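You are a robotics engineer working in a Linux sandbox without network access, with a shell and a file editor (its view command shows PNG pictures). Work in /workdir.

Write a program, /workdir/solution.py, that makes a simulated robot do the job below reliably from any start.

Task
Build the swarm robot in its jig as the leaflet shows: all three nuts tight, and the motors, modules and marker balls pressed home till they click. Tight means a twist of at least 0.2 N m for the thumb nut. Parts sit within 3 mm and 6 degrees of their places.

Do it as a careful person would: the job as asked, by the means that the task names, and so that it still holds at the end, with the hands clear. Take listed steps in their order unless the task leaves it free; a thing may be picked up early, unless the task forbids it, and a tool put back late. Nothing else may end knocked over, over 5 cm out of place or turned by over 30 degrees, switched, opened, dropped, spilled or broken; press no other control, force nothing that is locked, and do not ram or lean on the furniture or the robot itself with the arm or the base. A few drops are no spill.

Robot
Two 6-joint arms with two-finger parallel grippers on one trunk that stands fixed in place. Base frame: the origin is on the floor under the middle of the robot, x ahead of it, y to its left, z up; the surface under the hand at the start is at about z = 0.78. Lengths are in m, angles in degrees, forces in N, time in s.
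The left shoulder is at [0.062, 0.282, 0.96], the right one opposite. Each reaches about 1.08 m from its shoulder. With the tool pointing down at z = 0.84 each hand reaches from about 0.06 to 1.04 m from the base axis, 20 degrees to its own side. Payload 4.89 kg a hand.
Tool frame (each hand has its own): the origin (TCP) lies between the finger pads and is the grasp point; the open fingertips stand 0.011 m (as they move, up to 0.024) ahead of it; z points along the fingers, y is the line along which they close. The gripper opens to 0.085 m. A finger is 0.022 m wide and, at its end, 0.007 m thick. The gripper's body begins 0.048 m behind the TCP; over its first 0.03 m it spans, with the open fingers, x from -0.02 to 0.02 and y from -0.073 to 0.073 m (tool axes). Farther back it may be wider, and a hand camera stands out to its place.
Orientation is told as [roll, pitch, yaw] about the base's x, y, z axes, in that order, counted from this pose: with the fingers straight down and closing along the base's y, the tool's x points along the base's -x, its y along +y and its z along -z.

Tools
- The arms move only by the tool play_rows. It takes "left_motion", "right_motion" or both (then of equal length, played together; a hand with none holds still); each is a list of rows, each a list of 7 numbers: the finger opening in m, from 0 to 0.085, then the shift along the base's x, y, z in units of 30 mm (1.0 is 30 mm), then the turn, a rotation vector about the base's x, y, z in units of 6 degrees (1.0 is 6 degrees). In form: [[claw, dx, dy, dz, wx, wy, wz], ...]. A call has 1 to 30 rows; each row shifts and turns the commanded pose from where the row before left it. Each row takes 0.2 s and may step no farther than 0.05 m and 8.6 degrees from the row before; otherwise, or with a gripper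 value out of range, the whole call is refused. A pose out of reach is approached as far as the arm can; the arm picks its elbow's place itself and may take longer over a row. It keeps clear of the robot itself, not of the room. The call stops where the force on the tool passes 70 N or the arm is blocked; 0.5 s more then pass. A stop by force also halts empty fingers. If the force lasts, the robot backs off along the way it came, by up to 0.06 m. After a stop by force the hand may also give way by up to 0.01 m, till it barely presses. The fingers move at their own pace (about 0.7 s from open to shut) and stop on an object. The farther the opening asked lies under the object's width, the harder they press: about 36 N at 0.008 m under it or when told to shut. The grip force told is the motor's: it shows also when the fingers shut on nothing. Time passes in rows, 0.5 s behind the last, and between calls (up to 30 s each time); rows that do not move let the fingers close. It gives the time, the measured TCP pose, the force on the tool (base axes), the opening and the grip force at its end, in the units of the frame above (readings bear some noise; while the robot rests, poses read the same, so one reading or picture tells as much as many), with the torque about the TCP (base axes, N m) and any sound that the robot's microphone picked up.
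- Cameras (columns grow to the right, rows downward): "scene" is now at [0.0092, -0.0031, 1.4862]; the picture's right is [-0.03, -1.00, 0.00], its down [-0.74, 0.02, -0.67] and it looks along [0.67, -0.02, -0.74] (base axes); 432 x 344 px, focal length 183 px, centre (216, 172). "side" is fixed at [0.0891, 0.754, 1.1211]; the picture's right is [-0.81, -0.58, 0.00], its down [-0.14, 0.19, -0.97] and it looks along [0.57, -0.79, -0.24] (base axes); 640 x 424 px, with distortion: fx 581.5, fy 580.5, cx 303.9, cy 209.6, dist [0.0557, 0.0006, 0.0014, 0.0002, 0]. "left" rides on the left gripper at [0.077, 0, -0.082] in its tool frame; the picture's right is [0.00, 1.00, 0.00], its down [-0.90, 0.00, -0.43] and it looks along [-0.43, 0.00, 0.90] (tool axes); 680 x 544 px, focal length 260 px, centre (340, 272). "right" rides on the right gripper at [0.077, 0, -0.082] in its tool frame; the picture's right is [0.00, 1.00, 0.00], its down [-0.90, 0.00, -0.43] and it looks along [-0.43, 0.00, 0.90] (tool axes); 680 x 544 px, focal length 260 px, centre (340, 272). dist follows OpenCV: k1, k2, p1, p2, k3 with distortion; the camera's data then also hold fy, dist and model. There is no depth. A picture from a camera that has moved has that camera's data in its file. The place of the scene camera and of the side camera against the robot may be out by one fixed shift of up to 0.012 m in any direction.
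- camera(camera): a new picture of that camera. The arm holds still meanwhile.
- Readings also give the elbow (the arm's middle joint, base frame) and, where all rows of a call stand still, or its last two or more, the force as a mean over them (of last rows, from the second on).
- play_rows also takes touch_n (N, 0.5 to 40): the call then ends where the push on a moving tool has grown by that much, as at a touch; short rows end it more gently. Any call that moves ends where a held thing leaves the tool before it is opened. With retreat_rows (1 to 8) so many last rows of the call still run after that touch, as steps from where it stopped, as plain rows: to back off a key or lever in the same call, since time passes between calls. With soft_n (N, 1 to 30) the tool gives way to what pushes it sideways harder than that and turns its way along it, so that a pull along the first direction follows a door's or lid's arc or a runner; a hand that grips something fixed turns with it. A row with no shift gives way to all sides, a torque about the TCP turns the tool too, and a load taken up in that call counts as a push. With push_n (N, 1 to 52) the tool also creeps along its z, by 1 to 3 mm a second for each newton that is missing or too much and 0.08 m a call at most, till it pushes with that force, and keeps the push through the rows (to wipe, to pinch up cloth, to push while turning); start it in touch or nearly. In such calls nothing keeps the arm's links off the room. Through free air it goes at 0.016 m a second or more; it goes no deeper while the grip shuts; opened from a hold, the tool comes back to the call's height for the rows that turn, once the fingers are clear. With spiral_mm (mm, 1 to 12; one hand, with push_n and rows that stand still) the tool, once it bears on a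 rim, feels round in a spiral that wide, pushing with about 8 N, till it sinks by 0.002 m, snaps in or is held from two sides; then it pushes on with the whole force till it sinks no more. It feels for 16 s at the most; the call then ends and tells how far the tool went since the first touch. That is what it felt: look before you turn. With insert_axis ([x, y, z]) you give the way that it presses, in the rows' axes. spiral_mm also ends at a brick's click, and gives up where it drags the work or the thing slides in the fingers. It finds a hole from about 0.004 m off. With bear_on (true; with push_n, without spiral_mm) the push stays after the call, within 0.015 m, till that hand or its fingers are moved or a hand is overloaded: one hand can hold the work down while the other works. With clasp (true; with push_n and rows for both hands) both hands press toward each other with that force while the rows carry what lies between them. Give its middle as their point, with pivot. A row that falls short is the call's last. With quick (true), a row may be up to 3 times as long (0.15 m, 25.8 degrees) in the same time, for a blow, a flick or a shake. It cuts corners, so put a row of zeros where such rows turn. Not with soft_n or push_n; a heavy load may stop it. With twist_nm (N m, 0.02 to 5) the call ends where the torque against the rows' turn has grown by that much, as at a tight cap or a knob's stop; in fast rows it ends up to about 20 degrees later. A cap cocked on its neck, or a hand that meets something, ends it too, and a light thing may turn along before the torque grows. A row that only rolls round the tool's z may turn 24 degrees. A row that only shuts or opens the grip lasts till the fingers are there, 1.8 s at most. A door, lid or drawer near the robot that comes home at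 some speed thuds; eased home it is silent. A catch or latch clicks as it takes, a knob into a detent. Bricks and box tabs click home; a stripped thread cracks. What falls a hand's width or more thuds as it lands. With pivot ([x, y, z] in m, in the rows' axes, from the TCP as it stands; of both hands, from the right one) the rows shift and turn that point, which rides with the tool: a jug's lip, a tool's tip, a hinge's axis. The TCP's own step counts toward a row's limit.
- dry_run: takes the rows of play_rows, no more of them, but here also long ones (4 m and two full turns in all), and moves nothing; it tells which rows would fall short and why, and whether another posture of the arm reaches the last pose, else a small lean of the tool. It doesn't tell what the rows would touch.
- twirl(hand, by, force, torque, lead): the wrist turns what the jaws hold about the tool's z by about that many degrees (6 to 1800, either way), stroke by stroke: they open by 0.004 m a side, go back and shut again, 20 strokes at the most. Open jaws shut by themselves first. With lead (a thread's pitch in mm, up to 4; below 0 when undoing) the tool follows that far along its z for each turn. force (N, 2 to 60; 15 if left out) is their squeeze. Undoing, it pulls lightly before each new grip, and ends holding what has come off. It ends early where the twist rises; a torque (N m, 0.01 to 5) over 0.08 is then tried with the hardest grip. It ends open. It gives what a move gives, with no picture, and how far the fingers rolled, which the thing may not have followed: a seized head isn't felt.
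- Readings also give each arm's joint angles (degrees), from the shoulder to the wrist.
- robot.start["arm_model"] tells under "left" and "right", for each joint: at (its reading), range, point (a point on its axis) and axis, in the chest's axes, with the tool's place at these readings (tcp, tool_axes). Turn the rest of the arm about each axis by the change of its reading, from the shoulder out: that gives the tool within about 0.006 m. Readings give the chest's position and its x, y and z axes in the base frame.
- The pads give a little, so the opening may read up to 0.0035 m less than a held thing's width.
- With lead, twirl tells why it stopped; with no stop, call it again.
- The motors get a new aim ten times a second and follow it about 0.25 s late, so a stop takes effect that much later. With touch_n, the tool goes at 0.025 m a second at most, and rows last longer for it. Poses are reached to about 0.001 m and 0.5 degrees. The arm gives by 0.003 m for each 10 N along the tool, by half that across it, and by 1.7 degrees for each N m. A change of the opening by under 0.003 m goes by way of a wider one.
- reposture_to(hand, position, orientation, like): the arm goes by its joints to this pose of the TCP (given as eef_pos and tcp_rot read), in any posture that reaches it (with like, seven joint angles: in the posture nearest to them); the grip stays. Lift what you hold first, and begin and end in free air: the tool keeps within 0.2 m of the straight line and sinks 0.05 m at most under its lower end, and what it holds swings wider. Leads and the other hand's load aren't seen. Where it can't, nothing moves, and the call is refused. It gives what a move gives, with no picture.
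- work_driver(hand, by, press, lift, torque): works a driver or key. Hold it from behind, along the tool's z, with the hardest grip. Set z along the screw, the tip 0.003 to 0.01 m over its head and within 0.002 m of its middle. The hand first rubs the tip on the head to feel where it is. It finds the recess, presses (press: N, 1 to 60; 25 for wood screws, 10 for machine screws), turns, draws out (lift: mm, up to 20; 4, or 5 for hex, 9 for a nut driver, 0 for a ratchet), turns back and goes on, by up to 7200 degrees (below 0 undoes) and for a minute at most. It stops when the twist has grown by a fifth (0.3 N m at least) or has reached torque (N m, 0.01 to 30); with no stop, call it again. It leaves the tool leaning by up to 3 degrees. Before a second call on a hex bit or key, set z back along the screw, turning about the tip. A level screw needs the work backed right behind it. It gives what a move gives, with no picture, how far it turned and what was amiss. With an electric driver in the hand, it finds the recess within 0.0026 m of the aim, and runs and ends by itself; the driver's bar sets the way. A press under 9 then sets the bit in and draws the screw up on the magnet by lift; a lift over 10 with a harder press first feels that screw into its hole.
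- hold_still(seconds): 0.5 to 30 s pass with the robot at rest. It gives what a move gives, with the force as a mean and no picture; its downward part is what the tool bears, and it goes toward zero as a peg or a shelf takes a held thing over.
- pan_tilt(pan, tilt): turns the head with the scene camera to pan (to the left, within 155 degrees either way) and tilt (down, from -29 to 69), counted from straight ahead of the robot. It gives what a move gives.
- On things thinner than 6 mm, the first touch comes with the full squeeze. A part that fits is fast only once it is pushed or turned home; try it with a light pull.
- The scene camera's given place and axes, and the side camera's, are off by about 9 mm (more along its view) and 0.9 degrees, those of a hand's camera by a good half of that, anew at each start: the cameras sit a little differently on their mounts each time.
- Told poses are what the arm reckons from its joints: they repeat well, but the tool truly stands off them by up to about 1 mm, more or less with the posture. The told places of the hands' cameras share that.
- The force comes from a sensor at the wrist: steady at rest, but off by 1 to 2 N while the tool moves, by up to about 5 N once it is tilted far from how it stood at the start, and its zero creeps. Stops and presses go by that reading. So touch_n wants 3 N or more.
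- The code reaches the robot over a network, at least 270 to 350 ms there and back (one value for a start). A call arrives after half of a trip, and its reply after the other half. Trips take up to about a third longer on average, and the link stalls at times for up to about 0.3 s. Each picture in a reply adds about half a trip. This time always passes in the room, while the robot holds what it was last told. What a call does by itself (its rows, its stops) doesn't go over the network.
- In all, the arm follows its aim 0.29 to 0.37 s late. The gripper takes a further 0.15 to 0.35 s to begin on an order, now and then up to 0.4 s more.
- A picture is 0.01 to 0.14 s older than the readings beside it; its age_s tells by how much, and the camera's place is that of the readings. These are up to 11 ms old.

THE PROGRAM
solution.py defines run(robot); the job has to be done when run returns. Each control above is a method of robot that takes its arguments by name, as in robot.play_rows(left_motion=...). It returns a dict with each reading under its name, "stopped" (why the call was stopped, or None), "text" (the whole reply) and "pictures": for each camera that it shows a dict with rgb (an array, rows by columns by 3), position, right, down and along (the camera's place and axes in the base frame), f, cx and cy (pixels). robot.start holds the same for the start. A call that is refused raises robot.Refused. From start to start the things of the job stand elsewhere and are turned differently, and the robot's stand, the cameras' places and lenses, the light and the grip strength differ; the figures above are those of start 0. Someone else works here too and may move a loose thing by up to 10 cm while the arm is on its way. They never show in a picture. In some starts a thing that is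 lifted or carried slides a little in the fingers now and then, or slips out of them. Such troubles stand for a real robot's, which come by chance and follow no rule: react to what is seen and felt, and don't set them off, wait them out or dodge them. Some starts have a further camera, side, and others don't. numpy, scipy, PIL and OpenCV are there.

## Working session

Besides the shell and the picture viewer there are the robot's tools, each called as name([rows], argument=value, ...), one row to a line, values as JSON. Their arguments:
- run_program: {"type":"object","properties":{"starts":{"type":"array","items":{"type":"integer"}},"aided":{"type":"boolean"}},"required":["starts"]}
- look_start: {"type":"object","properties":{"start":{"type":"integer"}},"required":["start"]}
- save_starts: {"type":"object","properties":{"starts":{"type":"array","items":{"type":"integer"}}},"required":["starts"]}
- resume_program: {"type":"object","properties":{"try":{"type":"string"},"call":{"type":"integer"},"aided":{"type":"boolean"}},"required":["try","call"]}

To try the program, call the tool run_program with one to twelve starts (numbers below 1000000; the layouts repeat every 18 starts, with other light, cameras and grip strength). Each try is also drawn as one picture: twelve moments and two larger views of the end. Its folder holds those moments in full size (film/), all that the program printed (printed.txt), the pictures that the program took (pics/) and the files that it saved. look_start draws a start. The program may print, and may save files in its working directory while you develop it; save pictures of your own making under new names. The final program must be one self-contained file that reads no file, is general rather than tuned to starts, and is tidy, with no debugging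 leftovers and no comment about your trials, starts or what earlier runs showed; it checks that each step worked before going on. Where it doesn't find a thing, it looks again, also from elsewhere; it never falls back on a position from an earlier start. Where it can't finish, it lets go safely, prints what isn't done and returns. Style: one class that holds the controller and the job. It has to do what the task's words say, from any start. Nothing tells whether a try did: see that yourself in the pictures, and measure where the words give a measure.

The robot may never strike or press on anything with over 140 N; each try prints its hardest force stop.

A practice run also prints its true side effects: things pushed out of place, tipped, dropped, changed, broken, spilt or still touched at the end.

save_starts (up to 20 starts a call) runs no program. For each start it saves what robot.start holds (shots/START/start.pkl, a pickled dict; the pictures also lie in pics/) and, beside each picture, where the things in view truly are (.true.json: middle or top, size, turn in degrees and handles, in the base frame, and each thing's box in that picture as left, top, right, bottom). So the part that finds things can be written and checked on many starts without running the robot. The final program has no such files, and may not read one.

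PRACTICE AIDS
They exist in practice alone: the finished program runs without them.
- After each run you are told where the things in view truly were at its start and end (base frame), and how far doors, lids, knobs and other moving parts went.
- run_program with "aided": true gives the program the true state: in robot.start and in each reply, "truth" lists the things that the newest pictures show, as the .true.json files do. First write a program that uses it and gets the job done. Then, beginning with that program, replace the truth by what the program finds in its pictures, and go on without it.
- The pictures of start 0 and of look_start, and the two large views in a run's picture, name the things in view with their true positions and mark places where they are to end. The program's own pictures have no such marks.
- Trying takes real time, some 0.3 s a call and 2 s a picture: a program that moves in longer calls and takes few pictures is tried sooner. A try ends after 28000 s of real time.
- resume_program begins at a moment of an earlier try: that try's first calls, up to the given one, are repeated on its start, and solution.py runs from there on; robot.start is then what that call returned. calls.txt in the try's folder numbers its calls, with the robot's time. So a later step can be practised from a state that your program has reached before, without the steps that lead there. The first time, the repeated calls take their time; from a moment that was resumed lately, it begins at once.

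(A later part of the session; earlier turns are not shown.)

```bash
cd /workdir && cat dev/src/60_motion.py
```

```text
# ---------------------------------------------------------------- controller and job

BRISK, CARRYING, GENTLE = 40.0, 22.0, 8.0
MAP_CORNER, MAP_SIZE = np.array([150, -850]), (1100, 1700)
WORKSPACE = (260, 560)
SEATED = 1.8
NUT_TORQUE = 0.3
ATTEMPTS = 16


class SwarmRobotBuilder:
    """Finds the kit, and puts its parts together in the leaflet's order.

    A setback raises RuntimeError; the part is then looked for again and its step begun anew.
    """

    def __init__(self, robot):
        self.robot = robot
        chest = np.array(robot.start["chest position"])
        self.arm = {hand: arm_from(robot.start["arm_model"][hand], chest) for hand in HANDS}
        self.tool, self.width, self.heard = {}, {}, ""
        self.take_in(robot.start)
        self.aim = dict(self.tool)
        self.opening = dict.fromkeys(HANDS, WIDE_OPEN)
        self.load = dict.fromkeys(HANDS)
        self.camera = {}
        for hand in HANDS:
            view = view_from(robot.start["pictures"][hand])
            self.camera[hand] = Record(lens=moved_to(inv(self.tool[hand]) @ view.pose, LENS), mount=np.eye(4),
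                                       gain=white_balance(view.rgb), burnt=burnt_share(view.rgb), offsets=[])
        self.eyes = [hand for hand in HANDS if self.camera[hand].burnt < self.camera[other(hand)].burnt + 0.15]
        self.table = 780.0
        self.jig = self.leaflet = None
        self.parts = [Record(kind=step.kind, pose=None, home=False, fast=False, rolled=False) for step in STEPS]
        self.board = next(part for part in self.parts if part.kind.solids is BOARD)
        self.chassis = Record(kind=Record(name="chassis", solids=CHASSIS), pose=None, home=True)
        self.parts.insert(0, self.chassis)
        self.terrain, self.clutter = {}, 0.0
        self.map_terrain()

    def note(self, *words, **things):  #DEV
        pass  #DEV
  #DEV
    # ------------------------------------------------------------ talking to the robot

    def take_in(self, reply):
        """Notes the readings of a reply, and tells why its call ended early ("" if it didn't)."""
        for hand in HANDS:
            pose = shift(*np.array(reply[f"{hand}_eef_pos"]) * 1000)
            pose[:3, :3] = Rotation.from_euler("xyz", reply[f"{hand}_tcp_rot"], degrees=True).as_matrix()
            self.tool[hand] = pose @ FINGERS_DOWN
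            self.width[hand] = reply[f"{hand}_grip_width"] * 1000
        self.heard += str(reply.get("heard") or "")
        return reply["stopped"] or ("out of reach" if "out of reach" in reply["text"] else "")

    def follow(self, hand, poses, step=BRISK, opening=None, **options):
        """Moves the tool through the poses, by at most `step` a row. Tells why it stopped early, if it did."""
        if opening is not None:
            self.opening[hand] = float(np.clip(opening, 0, WIDE_OPEN))
        rows = []
        for pose in poses:
            move, spin = step_between(self.aim[hand], pose)
            count = int(np.ceil(max(norm(move) / step, norm(spin) / (ROW_TURN + 0.5), 1) - 1e-6))
            rows += [[self.opening[hand] / 1000, *map(float, move / count / 30), *map(float, spin / count / 6)]] * count
            self.aim[hand] = pose
        for first in range(0, len(rows), 30):
            stopped = self.take_in(self.robot.play_rows(**{f"{hand}_motion": rows[first:first + 30]}, **options))
            if stopped or "push_n" in options:
                self.aim[hand] = self.tool[hand]
            load = self.load[hand]
            if load:
                load.part.pose = self.tool[hand] @ load.in_hand
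                if "left the tool" in stopped or self.width[hand] < self.opening[hand] + 2:
                    self.load[hand] = None
                    load.part.pose[2, 3] = self.ground(load.part.pose[:3, 3], -3) + 10
                    raise RuntimeError("it slipped out of the fingers")
            if stopped:
                return stopped
        return ""

    def move(self, hand, poses, step=BRISK, opening=None):
        """Follows poses through what should be free air."""
        stopped = self.follow(hand, poses, step, opening)
        if stopped:
            raise RuntimeError(f"the {hand} arm was stopped ({stopped})")

    def stay(self, hand, rows, **options):
        return self.follow(hand, [self.aim[hand]] * rows, **options)

    def nudge(self, hand, goal):
        """Makes up the small difference between where the tool is and the goal."""
        self.move(hand, [self.aim[hand] @ inv(self.tool[hand]) @ goal] * 2, GENTLE)

    def lift(self, hand, height):
        """Raises the tool. After a push the arm's aim lies deeper than the tool, so this may take more than one go."""
        goal = shift(z=height) @ self.tool[hand]
        for _ in range(4):
            self.aim[hand] = self.tool[hand]
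            self.move(hand, [goal, goal], GENTLE)
            if distance(self.tool[hand], goal) < 2:
                break

    def lower(self, hand, depth, step):
        """Lowers the tool until it touches, by `depth` at most."""
        return self.follow(hand, [shift(z=-depth) @ self.aim[hand]], step, touch_n=4)

    def look(self, hand):
        """A view from a hand's camera, in the frame of the tool's readings and with the gripper masked out."""
        camera, view = self.camera[hand], view_from(self.robot.camera(camera=hand)["pictures"][hand])
        camera.offsets.append(place(self.tool[hand], LENS) - view.pose[:3, 3])
        told = shift(*np.median(camera.offsets, axis=0)) @ view.pose
        self.tool[hand] = told @ inv(camera.lens)
        if distance(self.tool[hand], self.aim[hand]) > 3:
            self.note("AIM OFF", step_between(self.aim[hand], self.tool[hand])[0])  #DEV
            self.aim[hand] = self.tool[hand]
        view.pose, view.gain = told @ camera.mount, camera.gain
        mask_gripper(view, self.tool[hand], self.width[hand])
        self.note("picture", view=view, hand=hand)  #DEV
        return view

    # ------------------------------------------------------------ keeping clear

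    def known_parts(self):
        return [part for part in self.parts if part.pose is not None]

    def loose_parts(self):
        return [part for part in self.known_parts() if not part.home]

    def map_terrain(self, without=None):
        """Maps the height of all known things but one, and notes how high a loose part may stand anywhere."""
        things = [(MAT + FIXTURES, self.jig), (LEAFLET, self.leaflet)]
        things += [(part.kind.solids, part.pose) for part in self.parts if part is not without]
        blocks = [place(pose, block.points) for solids, pose in things if pose is not None for block in solids]
        heights = np.zeros(MAP_SIZE, np.int16)
        for points in sorted(blocks, key=lambda points: points[:, 2].max()):
            paint(heights, (points[:, :2] - MAP_CORNER)[:, ::-1], round(10 * (points[:, 2].max() - self.table)))
        self.terrain = {0: heights}
        self.clutter = MAT_TOP + max((np.ptp(part.kind.cover[:, 2]) for part in self.parts if not part.home), default=45)

    def ground(self, points, margin=0):
        """The height of the highest thing within the margin of each point sideways; below 0, of the lowest."""
        if margin not in self.terrain:
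            shape = cv2.MORPH_ELLIPSE if abs(margin) < 10 else cv2.MORPH_RECT
            brush = cv2.getStructuringElement(shape, (2 * abs(margin) + 1,) * 2)
            self.terrain[margin] = (cv2.dilate if margin > 0 else cv2.erode)(self.terrain[0], brush)
        cells = np.clip((points[..., :2] - MAP_CORNER).round().astype(int), 0, np.array(MAP_SIZE) - 1)
        return self.table + self.terrain[margin][cells[..., 0], cells[..., 1]] / 10

    def headroom(self, points, margin):
        """By how much the points clear everything that is within the margin of them sideways."""
        return (points[:, 2] - self.ground(points, margin)).min()

    def in_sight(self, point, eye):
        """Whether nothing that is known stands between a point and the eye."""
        return self.headroom(point + np.arange(35, 130, 4)[:, None] * unit(eye - point), -5) > 0

    def reaches(self, hand, pose, slack=12.0):
        """Whether the arm gets to the pose with its wrist clear of things, and not far beyond the table's ends."""
        stance = posture(self.arm[hand], pose)
        sideways = 0 if self.jig is None else place(inv(self.jig), [*stance.joints, pose[:3, 3]])[:, 1]
        return (in_reach(self.arm[hand], stance, slack) and np.abs(sideways).max() < WORKSPACE[1] + 130
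                and self.headroom(stance.joints, 50) > 60)

    def raised_clear(self, hand, pose, openings):
        """The pose, raised as far as the hand and its load need to pass over things."""
        points = [cover[::thinning] for opening in openings
                  for cover, thinning in zip(gripper_points(round(opening)), (5, 1))]
        if self.load[hand]:
            points.append(place(self.load[hand].in_hand, self.load[hand].part.kind.cover))
        points = place(pose, np.concatenate(points))
        return shift(z=max(0, 14 - self.headroom(points, 14), self.table + self.clutter + 4 - points[:, 2].min())) @ pose

    def travel(self, hand, goal, opening=None):
        """Takes the tool to the goal over whatever stands between, and no higher than that needs."""
        step = CARRYING if self.load[hand] else BRISK
        openings = {self.width[hand], self.width[hand] if opening is None else opening}
        path = [self.raised_clear(hand, pose, openings)
                for pose in path_between(self.arm[hand], self.aim[hand], goal, step / 4.6, ROW_TURN / 4)]
        heights = np.array([pose[2, 3] for pose in path])
        heights = np.minimum(np.maximum.accumulate(heights), np.maximum.accumulate(heights[::-1])[::-1])
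        level = np.linspace(self.aim[hand][2, 3], goal[2, 3], len(path))
        needed = np.where(heights > level + 0.01, heights, 0.0)
        route = [moved_to(path[i], (*path[i][:2, 3], max(heights[i], needed[max(i - 4, 0):i + 5].max())))
                 for i in (*range(0, len(path) - 1, 4), len(path) - 1)]
        if distance(route[0], self.aim[hand]) > 1:
            self.move(hand, route[:1], CARRYING)
        landing = [route[-1], route[-1], goal] if distance(route[-1], goal) > 0.01 else []
        self.move(hand, route[1:] + landing + [goal], step, opening)

    def park(self, hand):
        """Draws a hand back to its own side, out of the other one's way."""
        goal = shift(400, self.arm[hand].base[1], self.table + 270) @ FINGERS_DOWN
        if distance(self.tool[hand], goal) > 20:
            self.travel(hand, goal, WIDE_OPEN)

    def viewpoint(self, hand, target, height, slope, lean, roll):
        """The tool's pose for a view from so high over the target, with it at this slope (right, down) in the picture.

        The hand leans away from its shoulder; where it wouldn't reach, it leans more and stays farther back.
        """
        arm = self.arm[hand]
        bearing = posture(arm, moved_to(FINGERS_DOWN, target)).bearing
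        inward = unit((arm.base * (1, 0.5, 1) + (400, 0, 0) - target) * (1, 1, 0))
        for strain in range(60):
            attitude = turn(z=bearing) @ turn(y=-min(lean + 4 * strain, 45)) @ turn(z=roll) @ FINGERS_DOWN
            camera = attitude @ self.camera[hand].lens
            ray = camera[:3, :3] @ (*slope, 1)
            position = target - ray * height / max(-ray[2], 0.5) - camera[:3, 3] + 10 * max(strain - 8, 0) * inward
            pose = self.raised_clear(hand, moved_to(attitude, position), [WIDE_OPEN])
            if self.reaches(hand, pose, 20):
                return pose
        return None

    def look_from(self, hand, viewpoint):
        if viewpoint is None:
            raise RuntimeError("no viewpoint is within reach")
        self.park(other(hand))
        self.travel(hand, viewpoint, WIDE_OPEN)
        return self.look(hand)

    def look_at(self, hand, target, height, slope, lean=10.0, roll=0.0):
        return self.look_from(hand, self.viewpoint(hand, target, height, slope, lean, roll))
```

```bash
cd /workdir && cat dev/src/70_finding.py
```

```text
    # ------------------------------------------------------------ finding the kit

    def spot_board(self, pan, tilt_down):
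        """Where the head camera, turned this way, sees a green patch as large as the board."""
        self.take_in(self.robot.pan_tilt(pan=pan, tilt=tilt_down))
        view = view_from(self.robot.camera(camera="scene")["pictures"]["scene"])
        view.gain = white_balance(view.rgb)
        area = plane_grid(shift(650, 0, self.table + BOARD_AT_REST[2, 3]), 350, 600, 5)
        green = cv2.GaussianBlur(sample(share_of("board", view.rgb * view.gain), project(view, area)), (0, 0), 9)
        self.note("green", green.max())  #DEV
        if green.max() < 0.15:
            raise RuntimeError("the circuit board is not in sight")
        return area[np.unravel_index(green.argmax(), green.shape)]

    def assume_kit(self, board):
        """Lays the kit out round the board, with the leaflet right behind the mat until it has been seen."""
        self.jig = moved_to(turn(z=heading(board[:3, 0])), board[:3, 3]) @ inv(BOARD_AT_REST)
        self.table, self.leaflet = self.jig[2, 3], self.jig @ shift(140, -50)
        self.chassis.pose, self.board.pose = self.jig, self.jig @ BOARD_AT_REST
        self.map_terrain()

    def calibrate(self, hand, spot):
        """Works out how a hand's camera sits on its mount, from the gold rings of the board that lies at the spot."""
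        overview = self.look_at(hand, spot, 240, (0, -0.15), 15)
        board, _ = find_rings(overview, shift(*spot), 60, range(0, 360, 3))
        self.assume_kit(board)
        sightings = []
        for roll, lean, slope in ((-100, 25, (0.2, -0.3)), (-50, 0, (-0.3, -0.35)), (0, 30, (0, -0.25)),
                                  (50, 0, (0.3, -0.35)), (100, 25, (-0.2, -0.3))):
            view = self.look_at(hand, board[:3, 3], 170, slope, lean, roll)
            sightings.append((view, find_rings(view, board, 25, (-2, 0, 2))[1]))
        mount, board, misfit = solve_mount(sightings, board)
        self.note("mount", hand, [len(rings) for _, rings in sightings], np.r_[step_between(np.eye(4), mount)], misfit)  #DEV
        if sum(len(rings) for _, rings in sightings) < 10 or misfit > 0.3:
            raise RuntimeError("the board's gold rings are not seen clearly")
        self.camera[hand].mount = self.camera[hand].mount @ mount
        self.assume_kit(board)

    def find_kit(self):
        for hand in HANDS:
            self.park(hand)
        for pan, tilt_down in ((0, 48), (30, 42), (-30, 42), (0, 60)):
            try:
                spot = self.spot_board(pan, tilt_down)
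                for hand in self.eyes:
                    self.calibrate(hand, spot)
                return
            except RuntimeError as setback:
                print(f"Looking again: {setback}.")
        raise RuntimeError("the kit was not found")

    def eye_for(self, point):
        """The hand with a usable camera whose shoulder is nearest to the point."""
        return min(self.eyes, key=lambda hand: norm(self.arm[hand].base - point))

    def survey(self, height=180, roll=0):
        """Views that cover the mat and the table round it, every spot from several places."""
        views = []
        for side in (-1, 1):
            hand, xs = self.eye_for(place(self.jig, (0, side * 400, 0))), [-170, -70, 40, 150]
            for y in (60, 230, 400):
                views += [self.look_at(hand, place(self.jig, (x, side * y, 0)), height, (0, -0.2), 10, roll) for x in xs]
                xs.reverse()
        return views

    def take_stock(self):
        """Finds the mat, the leaflet, the chassis and every loose part."""
        views = self.survey()
        self.jig = fitted(MAT, self.jig, views, (3, 2, 1), (2, 2, FIXED, FIXED, FIXED, 1), 8.0)
        self.leaflet = leaflet_pose(views, self.jig)
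        _, self.chassis.pose = self.refit(self.chassis, self.jig, views_of(views, self.jig[:3, 3]), 3)
        self.find_missing(views, plane_grid(self.jig, *WORKSPACE, 3))

    def find_missing(self, views, area):
        """Notes the missing parts that the views show within a grid of points; doubtful ones get a closer look."""
        def note_found(kind, pose):
            self.note("stock", score, part=Record(kind=kind, pose=pose), start=True)  #DEV
            self.missing(kind)[0].pose = pose
            self.map_terrain()

        doubtful = []
        self.map_terrain()
        for kind in filter(self.missing, KINDS.values()):
            for score, pose in self.search(kind, views, area, len(self.missing(kind))):
                if score > SURE and self.missing(kind):
                    note_found(kind, pose)
                else:
                    doubtful.append((score, kind, pose))
        for _, kind, pose in sorted(doubtful, key=FIRST, reverse=True):
            if self.missing(kind) and self.is_vacant(pose):
                score, pose = self.examine(kind, pose, self.close_views(pose[:3, 3], kind))
                self.note("doubtful", kind.name, _, score)  #DEV
                if score > LIKELY:
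                    note_found(kind, pose)

    def recover(self, kind, spot=None):
        """Looks for missing parts of a kind: all round the spot where one was, then over the whole table."""
        if spot is not None and self.missing(kind):
            views = [self.look_at(self.eye_for(spot), spot + (x, y, 0), 190, (0, -0.2), 10, roll)
                     for roll in (0, 150) for x, y in ((-80, -80), (80, -80), (80, 80), (-80, 80))]
            self.find_missing(views, plane_grid(shift(*spot), 190, 190, 3))
        for height, roll in ((170, 140), (200, -50)):
            if self.missing(kind):
                self.find_missing(self.survey(height, roll), plane_grid(self.jig, *WORKSPACE, 3))

    def missing(self, kind):
        return [part for part in self.parts if part.kind is kind and part.pose is None]

    # ------------------------------------------------------------ finding a part

    def screened(self, solids, pose, without=None):
        """The solids, followed by those of the parts nearby that may hide them."""
        reach = max(norm(block.points, axis=1).max() for block in solids) + 45
        lowest = min(place(pose, block.points)[:, 2].min() for block in solids)
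        blocks = [place(part.pose, block.points) for part in self.known_parts() if part is not without
                  for block in part.kind.solids]
        return solids + [solid(None, place(inv(pose), points)) for points in blocks
                         if points[:, 2].max() > lowest + 2 and norm((points.mean(0) - pose[:3, 3])[:2]) < reach]

    def refit(self, plate, guess, views, freedom):
        """How sure it is that the chassis or the board lies within so far of the guess, and its exact pose."""
        solids = self.screened(plate.kind.solids, plate.pose, plate)
        pose = fitted(solids, guess, views, [leeway for leeway in (6, 4, 2.5, 1.5, 1, 0.6) if leeway < freedom],
                      (freedom, freedom, 1, FIXED, FIXED, freedom / 2), 3.0)
        self.note("refit", likeness(solids, pose, views, 3.0), np.r_[step_between(plate.pose, pose)][[0, 1, 2, 5]], part=changed(plate, pose=pose))  #DEV
        return likeness(solids, pose, views, 3.0), pose

    def follow_assembly(self, views):
        """Brings the poses of all that has been put together up to date, and the mat's if that has been moved."""
        top = self.board if self.board.home else self.chassis
        score, pose = self.refit(top, top.pose, views, 7 if len(views) > 1 else 3)
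        if score < SURE and len(views) > 1:
            plate = top.kind.solids[0]
            area = plane_grid(top.pose @ shift(*plate.points.mean(0)), 220, 220, 4)
            patch = cv2.blur(promise(plate.colour, views, area), (31, 39))
            spot = *area[np.unravel_index(patch.argmax(), patch.shape)][:2], top.pose[2, 3]
            score, pose = max((score, pose), *(self.refit(top, moved_to(turn(z=yaw) @ top.pose, spot), views, 10)
                                               for yaw in range(-20, 21, 10)), key=FIRST)
        if score < (LIKELY if len(views) > 1 else DOUBTFUL):
            raise RuntimeError("the jig is not where it was")
        motion = pose @ inv(top.pose)
        mat_moved = distance(motion @ self.chassis.pose, self.jig) > 4
        for part in self.known_parts():
            if part.home or mat_moved and (MAT[0].planes @ (*place(inv(self.jig), part.pose[:3, 3])[:2], 1, 1) < 0).all():
                part.pose = motion @ part.pose
        if mat_moved:
            self.jig = moved_to(self.chassis.pose, (*self.chassis.pose[:2, 3], self.table))
        if top is self.board and len(views) > 1:
            _, self.chassis.pose = self.refit(self.chassis, self.chassis.pose, views, 2)

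    def settled(self, kind, pose, views):
        """How sure it is that a part rests at about this pose, and its exact pose."""
        pose = fitted(kind.solids, pose, views)
        rest = min(kind.rests, key=lambda rest: angle(rest[2, :3], pose[2, :3]))
        level = np.ptp(self.ground(place(pose, kind.cover), 1)) < 1
        if angle(rest[2, :3], pose[2, :3]) < (500 if level else 50) / kind.radius:
            pose = pose @ turn(*swing(rest[2, :3], pose[2, :3]))
            pose = fitted(kind.solids, pose, views, (1, 0.6), (3, 3, 3, FIXED, FIXED, 10))
        cover = place(pose, kind.cover)
        floating = (cover[:, 2] - self.ground(cover, 1)).min()
        sunk = (self.ground(cover, -3) - cover[:, 2]).max()
        return likeness(kind.solids, pose, views) - 0.03 * np.clip(max(floating, sunk) - 2, 0, 8), pose

    def identify(self, kind, views, spot, guesses=()):
        """How sure it is that a part of this kind rests near the spot, and its pose."""
        views = views_of([view for view in views if self.in_sight(spot, view.pose[:3, 3])], spot)
        if len(views) < 2:
            return 0.0, shift(*spot)
        around = self.ground(plane_grid(shift(*spot), kind.radius, kind.radius, 2), round(kind.radius ** 2 / 500))
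        low, high = np.percentile(around, (15, 80))
        floors = np.linspace(low, min(high, low + 22), min(round((high - low) / 4.5), 5) + 1)
        best, guesses = (0.0, shift(*spot)), [*guesses, *rough_poses(kind, views, spot, floors)]
        for _ in range(3):
            score, pose = max((self.settled(kind, guess, views) for guess in guesses), key=FIRST)
            improved, best = score > max(best[0] + 0.02, 0.8 * DOUBTFUL), max(best, (score, pose), key=FIRST)
            if not improved:
                break
            guesses = [pose @ turn(*axis * max(8, 45 - 1.4 * kind.radius)) for axis in np.r_[np.eye(3), -np.eye(3)]]
        return best

    def is_vacant(self, pose):
        return all(distance(pose, part.pose) > 11 for part in self.known_parts())

    def search(self, kind, views, area, wanted):
        """Scores and poses of the likeliest parts of a kind within a grid of points, apart from known ones."""
        area[..., 2] = self.ground(area, -3) + 12
        hope = promise(kind.solids[0].colour, views, area)
        hope *= np.where(self.ground(area, 8) > self.table + MAT_TOP + 1, 0.15, 1.0)
        hope = cv2.GaussianBlur(hope, (0, 0), kind.radius / 4 / norm(area[0, 0, :2] - area[0, 1, :2]))
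        hope *= (np.abs(place(inv(self.jig), area)[..., :2]) < WORKSPACE).all(2)
        found, size = [], max(kind.radius, 32)
        for _ in range(round(1200 / size)):
            spot = area[np.unravel_index(hope.argmax(), hope.shape)]
            if hope.max() < 0.003 or sum(score > SURE for score, _ in found) >= wanted:
                break
            score, pose = self.identify(kind, views, spot)
            hope *= np.interp(norm((area - spot)[..., :2], axis=2), (size / 2, size), (0, 1))
            if score > DOUBTFUL and self.is_vacant(pose):
                hope[norm((area - pose[:3, 3])[..., :2], axis=2) < kind.radius + 4] *= score < SURE
                rivals = [entry for entry in found if distance(entry[1], pose) < 14] + [(score, pose)]
                found = [entry for entry in found if distance(entry[1], pose) >= 14] + [max(rivals, key=FIRST)]
        return sorted(found, key=FIRST, reverse=True)[:wanted + 2]

    def close_views(self, point, kind, roll=0.0, hand=None):
        """Views from three sides of a part at this point, past whatever stands round it."""
        self.map_terrain()
        hand = hand if hand in self.eyes else self.eye_for(point)
        choices = [[self.viewpoint(hand, point, max(150, 1.8 * kind.radius), slope, 10, roll + further)
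                    for slope in ((-0.6, -0.3), (0.6, -0.3), (0, 0.25))] for further in (0, 70, -70, 130, -130)]
        best = max(choices, key=lambda poses: sum(-9 if pose is None else self.in_sight(point, place(pose, LENS))
                                                  for pose in poses))
        return [self.look_from(hand, pose) for pose in best]

    def examine(self, kind, pose, views):
        """How sure close views make it that a part rests at about this pose, and its exact pose."""
        best = self.settled(kind, pose, views)
        if best[0] < SURE + 0.05:
            best = max(best, self.identify(kind, views, pose[:3, 3], [pose]), key=FIRST)
        return best

    def locate(self, part, views):
        """Brings a loose part's pose up to date, and tells whether it is where it was; if not, it is looked for."""
        before, part.pose = part.pose, None
        self.map_terrain()
        score, pose = self.examine(part.kind, before, views)
        self.note("locate", score, part=changed(part, pose=pose))  #DEV
        if score > LIKELY and self.is_vacant(pose):
            part.pose = pose
            return True
        spot = np.r_[before[:2, 3], self.table + PLATE_TOP]
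        self.find_missing(views, plane_grid(shift(*spot), 150, 150, 3))
        self.recover(part.kind, spot)
        return False

    def check_neighbours(self, part, views):
        """Finds anew the other loose parts near this one that the views don't show where they were."""
        for neighbour in self.loose_parts():
            showing = views_of(views, neighbour.pose[:3, 3])
            if neighbour is not part and len(showing) > 1 and distance(neighbour.pose, part.pose) < 160:
                solids = self.screened(neighbour.kind.solids, neighbour.pose, neighbour)
                pose = fitted(solids, neighbour.pose, showing, (2, 1.2, 0.7), spacing=3.0)
                score = likeness(solids, pose, showing)
                self.note("neighbour", score, part=neighbour, quiet=score > 0.35)  #DEV
                if score < 0.75 * DOUBTFUL:
                    self.locate(neighbour, self.close_views(neighbour.pose[:3, 3], neighbour.kind))
```

```bash
cd /workdir && cat dev/src/80_handling.py; cat dev/logw.py dev/notwirl.py dev/build.sh
```

```text
    # ------------------------------------------------------------ choosing a grip

    def awkwardness(self, hand, pose, width, spread):
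        """The cost of having the fingers at this pose, open by `spread` more than the width; infinite if they can't be."""
        if not (self.reaches(hand, pose) and self.reaches(hand, shift(z=55) @ pose, 5)):
            return np.inf
        fingers, body = (place(pose, points) for points in gripper_points(width + spread))
        fingers = np.r_[fingers, place(pose, gripper_points(width)[0])]
        if self.headroom(fingers, 1) < 1.5 or self.headroom(body, 8) < 4:
            return np.inf
        stance = posture(self.arm[hand], pose)
        return (25 * (self.headroom(fingers, 3) < 1.5) + 4 * (self.headroom(fingers, 8) < 1.5)
                + 6 * (self.headroom(body, 14) < 12) + (stance.roll / 80) ** 2 + 200 / stance.slack)

    def grips(self, part):
        """The ways to hold a part as it lies, the best first.

        A square grip takes it to its seat, a slanting one stands it up, and one from the side only
        lays it down where a slanting one can follow.
        """
        kind, grips = by_its_wheel(part.kind) if part.rolled else part.kind, []
        poses = [part.pose @ turn(x=flip) for flip in kind.flips]
        for pose in [pose for pose in poses if tilt(pose) < min(map(tilt, poses)) + 20]:
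            if kind.spins is ALL_ROUND:
                pose = moved_to(turn(z=heading(pose[:3, 2])) @ turn(y=tilt(pose)), pose[:3, 3])
            for (yaw, width), slant in itertools.product(kind.widths.items(), range(-135, 136, 15)):
                def tool(slant, aside=0, depth=6):
                    return (shift(*kind.hold) @ turn(z=yaw) @ turn(y=slant) @ FINGERS_DOWN
                            @ shift(aside, 0, depth - kind.standoff - fingertip(width)))

                side = np.sign(slant) * (abs(slant) > 60)
                rest = turn(y=-90 * side) @ turn(z=-yaw) @ kind.rests[0]
                leans = np.array([180 - tilt(pose @ tool(slant)), 180 - tilt(rest @ tool(slant))])
                askew = abs((pose @ tool(slant))[2, 1])
                if leans.max() > 62 or askew > 0.35:
                    continue
                cost = 40 * (slant != 0) + 100 * abs(side) + leans @ leans / 300 + 30 * askew
                sequel = tool(60 * side, 0, -3) @ turn(z=90 + 90 * side) if side else None
                grips += [Record(pose=pose, tool=tool(slant, aside, depth), width=width, rest=rest, cover=kind.cover,
                                 square=slant == 0 and (aside == 0 or kind.fastening != "thread"), sequel=sequel,
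                                 cost=cost + aside ** 2 / 4 + 2 * (6 - depth) ** 2)
                          for aside, depth in itertools.product((0, -3, 3, -6, 6), (6, 4.5, 3, 1.5))]
        return sorted(grips, key=lambda grip: grip.cost)

    def seat(self, step):
        return (self.board if step.base == "board" else self.chassis).pose @ step.pose

    def best_spin(self, hand, grip, step):
        """The cost of taking a part so held to its seat, and the spin that it is best given there."""
        return min((self.awkwardness(hand, self.seat(step) @ turn(z=spin) @ grip.tool, grip.width, 9), spin)
                   for spin in step.kind.spins)

    def free_spots(self, part, step):
        """Level places on the mat from which a hand can take the part on to its seat, with their costs."""
        spots = plane_grid(self.jig @ shift(z=MAT_TOP), 108, 372, 12).reshape(-1, 3)
        radius = round(norm(part.kind.cover[:, :2], axis=1).max())
        crowding = sum(self.ground(spots, radius + room) > self.ground(spots, -radius - room) for room in (4, 14, 30))
        costs = 10 * crowding + norm(spots - part.pose[:3, 3], axis=1) / 40 + norm(spots - self.jig[:3, 3], axis=1) / 40
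        over = shift(z=85) @ FINGERS_DOWN
        able = [hand for hand in HANDS if self.reaches(hand, shift(*self.seat(step)[:3, 3]) @ over)]
        chosen = []
        for index in np.argsort(costs):
            spot = spots[index]
            if (crowding[index] < 3 and len(chosen) < 14 and all(norm(spot - there) > 45 for _, there in chosen)
                    and any(self.reaches(hand, shift(*spot) @ over, 25) for hand in able)):
                chosen.append((costs[index], spot))
        return chosen

    def best_spot(self, hand, grip, spots):
        """The cost of putting a part so held down at one of the spots, and its pose there."""
        best = np.inf, None
        for (cost, spot), rest in itertools.product(spots, spun(grip.rest, 30)):
            pose = shift(*spot - UP * place(rest, grip.cover)[:, 2].min()) @ rest
            if cost < best[0]:
                cost += self.awkwardness(hand, pose @ grip.tool, grip.width, 16)
            if cost < best[0] and grip.sequel is not None:
                cost += self.awkwardness(hand, pose @ grip.sequel, grip.width, 16)
            best = min(best, (cost, pose), key=FIRST)
        return best

    def plan(self, part, step, failed):
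        """Chooses hand and grip, and whether the part goes to its seat or is first put down elsewhere.

        Grips like the failed ones are avoided.
        """
        self.map_terrain(without=part)
        spots = functools.cache(lambda: self.free_spots(part, step))
        choices = [(grip.cost + 30 * detour, grip, detour) for grip in self.grips(part)
                   for detour in (False, True) if detour or grip.square]
        best = Record(cost=np.inf)
        for (cost, grip, detour), hand in itertools.product(sorted(choices, key=FIRST), HANDS):
            if cost >= best.cost:
                break
            tool = grip.pose @ grip.tool
            taking, spread = min((self.awkwardness(hand, tool, grip.width, gap) + 16 - gap, gap) for gap in (16, 8))
            cost += taking + sum(15 for plan in failed if plan.hand == hand and distance(plan.tool, tool) < 30
                                 and norm(step_between(plan.tool, tool)[1]) < 25)
            if cost < best.cost:
                giving, goal = self.best_spot(hand, grip, spots()) if detour else self.best_spin(hand, grip, step)
                if cost + giving < best.cost:
                    best = Record(cost=cost + giving, hand=hand, grip=grip, tool=tool, spread=spread,
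                                  detour=detour, goal=goal)
        if best.cost == np.inf:
            raise RuntimeError("no hand can get at it")
        return best

    # ------------------------------------------------------------ handling a part

    def pick_up(self, part, plan, failed):
        """Grips the part as planned, after a last look to see that it is still there.

        That look counts for nothing where the camera is dazzled, or where it has wrongly missed the part before.
        """
        hand, grip, solids = plan.hand, plan.grip, part.kind.solids
        opening = grip.width + plan.spread
        self.map_terrain()
        self.park(other(hand))
        self.travel(hand, shift(z=26) @ plan.tool, opening)
        view = self.look(hand)
        pose = fitted(solids, grip.pose, [view], (2, 1.2, 0.8, 0.6), (2, 2, 0.1, FIXED, FIXED, 2))
        score = likeness(solids, pose, [view])
        self.note("last look", score, step_between(grip.pose, pose)[0], part=changed(part, pose=pose))  #DEV
        if score < 0.7 * DOUBTFUL or distance(pose, grip.pose) > 4 or hand not in self.eyes:
            pose = grip.pose
            if hand in self.eyes and all(distance(earlier.grip.pose, pose) > 2 for earlier in failed):
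                raise RuntimeError("it is no longer where it was")
        goal = pose @ grip.tool
        self.nudge(hand, shift(z=22) @ goal)
        self.lower(hand, self.tool[hand][2, 3] - goal[2, 3], 3.5)
        if self.tool[hand][2, 3] > goal[2, 3] + 2:
            raise RuntimeError("a finger met something on the way down")
        self.stay(hand, 3, opening=grip.width - 9)
        self.note("gripped", self.width[hand], step_between(goal, self.tool[hand])[0])  #DEV
        if not -4 < self.width[hand] - grip.width < 2.5:
            self.stay(hand, 3, opening=opening)
            raise RuntimeError("the fingers did not close on it")
        in_hand = inv(self.tool[hand]) @ pose
        in_hand[1, 3] = inv(grip.tool)[1, 3]
        self.load[hand] = Record(part=part, in_hand=in_hand, grip=grip)
        self.map_terrain(without=part)
        self.move(hand, [shift(z=12) @ self.aim[hand]], 4.0)

    def let_go(self, hand, spread=9):
        """Opens the fingers a little and lifts them straight off."""
        self.load[hand] = None
        self.stay(hand, 3, opening=self.width[hand] + spread + 1)
        self.lift(hand, 24)
        self.map_terrain()

    def check_load(self, hand, view):
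        """Measures how the held part sits between the pads, where it may have slid or turned."""
        load, tool = self.load[hand], self.tool[hand]
        views = [changed(view, pose=inv(tool) @ view.pose)]
        before = load.in_hand  #DEV
        load.in_hand = fitted(load.part.kind.solids, load.in_hand, views, (2.5, 1.5, 1, 0.6), (0.5, 0.5, 0.5, 0.3, 0.5, 0.3))
        load.part.pose = tool @ load.in_hand
        self.note("in hand", likeness(load.part.kind.solids, load.in_hand, views), np.r_[step_between(before, load.in_hand)], part=load.part, held=before)  #DEV

    def set_down(self, hand, pose):
        load = self.load[hand]
        self.travel(hand, shift(z=12) @ pose @ inv(load.in_hand))
        self.check_load(hand, self.look(hand))
        self.nudge(hand, shift(z=6) @ pose @ inv(load.in_hand))
        self.lower(hand, 10, 1.0)
        self.note("set down", step_between(pose, load.part.pose)[0])  #DEV
        self.let_go(hand, 15)

    def line_up(self, hand, step, spin):
        """Holds the part just over its seat, with both measured in the same picture."""
        def over_seat(gap):
            return shift(z=step.kind.entry + gap) @ self.seat(step) @ turn(z=spin) @ inv(self.load[hand].in_hand)

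        self.travel(hand, over_seat(10))
        view = self.look(hand)
        self.check_load(hand, view)
        if hand in self.eyes and step.kind.solids is not BOARD:
            self.follow_assembly([view])
        self.nudge(hand, over_seat(4))
        self.note("lined up", np.r_[step_between(over_seat(4), self.tool[hand])])  #DEV

    def insert(self, hand, step, spin):
        """Lowers the held part into its seat, feels for the way in if it sticks, and fastens it."""
        part, kind = self.load[hand].part, step.kind
        clicks = kind.fastening == "click"

        def height():
            self.note("height", part.pose[2, 3] - self.seat(step)[2, 3], self.heard)  #DEV
            return part.pose[2, 3] - self.seat(step)[2, 3] - THREAD_LENGTH * (kind.fastening == "thread")

        self.heard = ""
        self.line_up(hand, step, spin)
        try:
            self.lower(hand, height() + 3, 2.0)
            if clicks and "snap" not in self.heard:
                self.stay(hand, 5, push_n=26)
            if height() > SEATED and "snap" not in self.heard:
                self.stay(hand, 5, push_n=30 if clicks else 10, spiral_mm=4)
                height()  #DEV
        finally:
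            part.fast = clicks and "snap" in self.heard
        part.rolled = clicks and not part.fast and len(kind.flips) > 1 and height() < SEATED
        if part.rolled or height() > SEATED and not part.fast:
            self.lift(hand, kind.entry + 12)
            raise RuntimeError("it does not click this side up" if part.rolled else "it does not go in")
        if kind.fastening == "thread":
            self.tighten(hand, part)
        self.let_go(hand)

    def tighten(self, hand, nut):
        """Twirls a nut down its stud until the twist rises to the torque that it needs."""
        self.load[hand], rolled = None, 0.0
        while not nut.fast and rolled < 1.6 * 360 * THREAD_LENGTH / THREAD_PITCH:
            reply = self.robot.twirl(hand=hand, by=1800, force=20, torque=NUT_TORQUE, lead=THREAD_PITCH)
            stopped = self.take_in(reply)
            self.aim[hand], self.opening[hand] = self.tool[hand], self.width[hand]
            nut.fast = "rose to the torque" in stopped
            if stopped and not nut.fast:
                raise RuntimeError(f"twirling was stopped ({stopped})")
            rolled += max(abs(float(reply["fingers rolled"])), 90)

    def finish_in_place(self, part, step):
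        """Fastens a part that sits in its seat but was let go before it clicked or was tight."""
        nut = step.kind.fastening == "thread"
        top = step.kind.hold[2] - 6 if nut else step.kind.solids[0].points[:, 2].max()
        grip = Record(tool=shift(z=top + fingertip(0)) @ FINGERS_DOWN, width=25 * nut)
        (_, spin), hand = min((self.best_spin(hand, grip, step), hand) for hand in HANDS)
        tool = moved_to(self.seat(step), part.pose[:3, 3]) @ turn(z=spin) @ grip.tool
        self.map_terrain()
        self.park(other(hand))
        self.travel(hand, shift(z=15) @ tool, 38 * nut)
        self.nudge(hand, shift(z=12) @ tool)
        self.heard = ""
        self.lower(hand, 12 if nut else 15, 2.0)
        if nut:
            self.tighten(hand, part)
        else:
            self.stay(hand, 6, push_n=38)
            part.fast = "snap" in self.heard
        self.let_go(hand)
        return hand

    # ------------------------------------------------------------ the job

    def inspect(self, part, step, views):
        """How high the part stands in its seat, or None if the views don't show it there."""
        kind, seat = part.kind, self.seat(step)
        found = []
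        for height in (0, min(kind.entry, 6)):
            guess = shift(z=height) @ seat
            pose = fitted(self.screened(kind.solids, guess, part), guess, views, (2, 1.4, 1, 0.6), (3, 3, 4, 1, 1, 3))
            found.append((likeness(self.screened(kind.solids, pose, part), pose, views), pose))
        score, pose = max(found, key=FIRST)
        offset = pose[:3, 3] - seat[:3, 3]
        self.note("inspect", [entry[0] for entry in found], offset, tilt(pose), part=changed(part, pose=pose))  #DEV
        if score < DOUBTFUL or norm(offset[:2]) > 2.8 or tilt(pose) > 5:
            return None
        part.pose = pose
        return offset[2]

    def part_for(self, step):
        """The loose part of the right kind that lies nearest to the step's seat."""
        if not any(part.kind is step.kind for part in self.loose_parts()):
            self.recover(step.kind)
        choice = [part for part in self.loose_parts() if part.kind is step.kind]
        if not choice:
            raise RuntimeError(f"no {step.kind.name} was found")
        return min(choice, key=lambda part: distance(part.pose, self.seat(step)))

    def carry_out(self, step):
        """Does one step of the leaflet, and tries again until the cameras show the part home."""
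        part, hand, failed, shaken = self.part_for(step), None, [], False
        for _ in range(ATTEMPTS):
            part, plan = self.part_for(step) if part.pose is None else part, None
            try:
                if shaken:
                    self.follow_assembly(self.close_views(place(self.chassis.pose, (0, 0, 50)), self.board.kind))
                    shaken = False
                if norm((part.pose - self.seat(step))[:2, 3]) > 25:
                    views = self.close_views(part.pose[:3, 3], step.kind, (0, 30, -30)[len(failed) % 3])
                else:
                    views = self.close_views(self.seat(step)[:3, 3], step.kind, hand=hand)
                    self.follow_assembly(views)
                    height = self.inspect(part, step, views)
                    if height is not None and step.kind.fastening and not part.fast:
                        self.map_terrain(without=part)
                        hand = self.finish_in_place(part, step)
                        continue
                    if height is not None and height < SEATED:
                        part.home = True
                        return
                if not self.locate(part, views):
                    raise RuntimeError("it is not where it was")
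                self.check_neighbours(part, views)
                plan = self.plan(part, step, failed)
                self.note("plan", plan=plan)  #DEV
                hand = plan.hand
                self.pick_up(part, plan, failed)
                part.fast = part.rolled = False
                if plan.detour:
                    self.set_down(hand, plan.goal)
                else:
                    self.insert(hand, step, plan.goal)
            except (RuntimeError, self.robot.Refused) as setback:
                print(f"Trying the {step.kind.name} again: {setback}.")
                self.note("SETBACK", setback)  #DEV
                failed += [plan] if plan and not part.rolled else []
                shaken = True
                self.empty_hands(step)
        raise RuntimeError(f"the {step.kind.name} could not be fitted")

    def empty_hands(self, step):
        """Puts whatever a hand still holds down on the mat."""
        for hand, load in self.load.items():
            if load:
                grip = changed(load.grip, tool=inv(load.in_hand))
                _, pose = self.best_spot(hand, grip, self.free_spots(load.part, step))
                with contextlib.suppress(RuntimeError, self.robot.Refused):
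                    self.set_down(hand, load.grip.pose if pose is None else pose)

    def build(self):
        """Does the leaflet's steps in order, takes the hands clear, and prints what isn't done."""
        to_do = list(STEPS)
        try:
            self.find_kit()
            self.take_stock()
            while to_do:
                self.note("STEP", to_do[0].kind.name, step=to_do[0])  #DEV
                self.carry_out(to_do[0])
                to_do.pop(0)
        except (RuntimeError, self.robot.Refused) as trouble:
            print(f"Stopping: {trouble}.")
        self.map_terrain()
        for hand in HANDS:
            with contextlib.suppress(RuntimeError, self.robot.Refused):
                self.park(hand)
        print("Not done: " + ", ".join(step.kind.name for step in to_do) + "." if to_do else "The swarm robot is built.")


def run(robot):
    SwarmRobotBuilder(robot).build()


# ---- development wrapper: logs calls, notes and errors against the truth (if any)
import pickle, json, glob, os, re, time, traceback, resource
TN={'chassis':('robot chassis',(0,0,43)),'red motor':('gear motor',(0.6,0,0)),'blue motor':('gear motor',(0.6,0,0)),'battery':('battery pack',(0,0,0)),'radio module':('radio module',(0,0,-3)),'sensor module':('sensor module',(0,0,-3)),'thumb nut':('thumb nut',(0,0,-1.5)),'marker ball':('marker ball',(0,0,-3.5)),'spacer':('spacer',(0,0,0)),'circuit board':('circuit board',(0,0,18.5))}
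LIMIT=dict(real=1800,step=600,setbacks=10); T0=time.time(); CLOCK=[T0,0]
class Cap(Exception): pass
class Spy:
    def __init__(s,r): s.r=r; s.start=r.start; s.Refused=r.Refused; s.n=0; s.truth=None; s.t=0; s.f=open('moves.txt','w',buffering=1)
    def __getattr__(s,k):
        def call(**a):
            if time.time()-T0>LIMIT['real'] or time.time()-CLOCK[0]>LIMIT['step'] or CLOCK[1]>LIMIT['setbacks']: raise Cap('dev limit')
            s.n+=1; r=getattr(s.r,k)(**a); s.t=r.get('t',s.t)
            if k=='camera': s.truth=r.get('truth'); return r
            h=a.get('hand') or ('left' if 'left_motion' in a else 'right')
            ex={q:v for q,v in r.items() if v is not None and q not in ('t','text','truth','pictures') and not q.startswith(('left_','right_','chest','head')) and 'allow a turn' not in q}
            print(s.n,s.t,k,{q:(len(v) if q.endswith('motion') else v) for q,v in a.items()},r[h+'_eef_pos'],r[h+'_tcp_rot'],'F',r[h+'_force'],'Tz',r[h+'_torque'][2],'g',r[h+'_grip_width'],r[h+'_finger_force'],ex or '',file=s.f)
            return r
        return call
def fmt(w):
    if isinstance(w,(float,np.floating)): return '%.2f'%w
    if isinstance(w,np.ndarray): return '('+' '.join('%.1f'%x for x in w)+')'
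    if isinstance(w,list): return '['+' '.join(map(fmt,w))+']'
    return str(w)
class Logged(SwarmRobotBuilder):
    log=None
    def note(s,*words,view=None,hand=None,part=None,start=False,quiet=False,plan=None,step=None,held=None):
        R=s.robot; s.log=s.log or open('log.txt','w',buffering=1); words=list(words)
        if view is not None:
            L=s.load[hand]; d={k:v for k,v in vars(view).items() if k not in('rgb','clear')}
            d.update(png=cv2.imencode('.png',view.rgb,[cv2.IMWRITE_PNG_COMPRESSION,1])[1],hand=hand,tool=s.tool[hand],width=s.width[hand],truth=R.truth,load=L and (L.part.kind.name,L.in_hand),parts=[(p.kind.name,p.pose,p.home) for p in s.parts],jig=s.jig,leaflet=s.leaflet,table=s.table)
            pickle.dump(d,open('w_%04d.pkl'%R.n,'wb')); return
        if quiet: return
        CLOCK[1]+=words[0]=='SETBACK'
        if step is not None:
            CLOCK[0]=time.time()
            pickle.dump(dict(camera={h:vars(c) for h,c in s.camera.items()},eyes=s.eyes,parts=[(p.kind.name,p.pose,p.home) for p in s.parts],jig=s.jig,leaflet=s.leaflet,table=s.table,step=[q is step for q in ALLSTEPS].index(True)),open('state_%04d.pkl'%R.n,'wb'))
            words+=['t=%d cpu=%d'%(R.t,time.process_time())]
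        if plan is not None: words+=[plan.hand,'cost',plan.cost,plan.grip.cost,'lean',round(180-tilt(plan.tool)),'roll',round(posture(s.arm[plan.hand],plan.tool).roll),'spread',plan.spread,'DETOUR '+fmt(place(inv(s.jig),plan.goal[:3,3])) if plan.detour else plan.goal]
        if part is not None:
            n,o=TN[part.kind.name]; c=place(part.pose,o); T=R.truth or []
            if start and R.n<120:
                lay=int(re.search(r'start(\d+)',os.getcwd()).group(1))%18; T=[t for f in glob.glob(f'/workdir/shots/{lay}/pics/*.true.json') for t in json.load(open(f))['things']]
            T=[t for t in T if t['name']==n]
            if words[0] in('stock','locate','neighbour'): words+=[part.kind.name,'at',place(inv(s.jig),part.pose[:3,3])]
            if T:
                t=min(T,key=lambda t:norm(np.array(t['centre'])*1000-c)); words+=['err',c-np.array(t['centre'])*1000,'tilt %d/%d'%(round(tilt(part.pose)),t['tilt'])]
            else: words+=['tilt %d'%round(tilt(part.pose))]
        print(R.n,*map(fmt,words),file=s.log)
ALLSTEPS=list(STEPS)
def run(robot):
    t0=time.time(); b=Logged(Spy(robot))
    try: b.build()
    except Cap: print('dev limit'); b.note('CAP')
    except Exception: traceback.print_exc(); b.note('CRASH',traceback.format_exc())
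    b.note('END t=%d real=%d cpu=%d mem=%d'%(b.robot.t,time.time()-t0,time.process_time(),resource.getrusage(0).ru_maxrss/1000))

def _t(s,hand,nut): nut.fast=True
def _i(s,part,step,views):
    h=SwarmRobotBuilder.inspect(s,part,step,views)
    return h if h is None or step.kind.fastening!='thread' else h-6
Logged.tighten=_t; Logged.inspect=_i
#!/bin/bash
cd /workdir; cat dev/src/*.py > dev/sol.py; cat dev/sol.py "$@" > solution.py; python3 -m py_compile solution.py; rm -rf __pycache__
```

```bash
cd /workdir && sed -i 's/LIMIT=dict(real=1800,step=600,setbacks=10)/LIMIT=dict(real=3500,step=900,setbacks=10)/' dev/logw.py && dev/build.sh dev/logw.py && grep -n "^LIMIT" solution.py && df -h /workdir | tail -1
```

```text
1447:LIMIT=dict(real=3500,step=900,setbacks=10); T0=time.time(); CLOCK=[T0,0]
/dev/vda        252G  6.3G   75G   8% /
```

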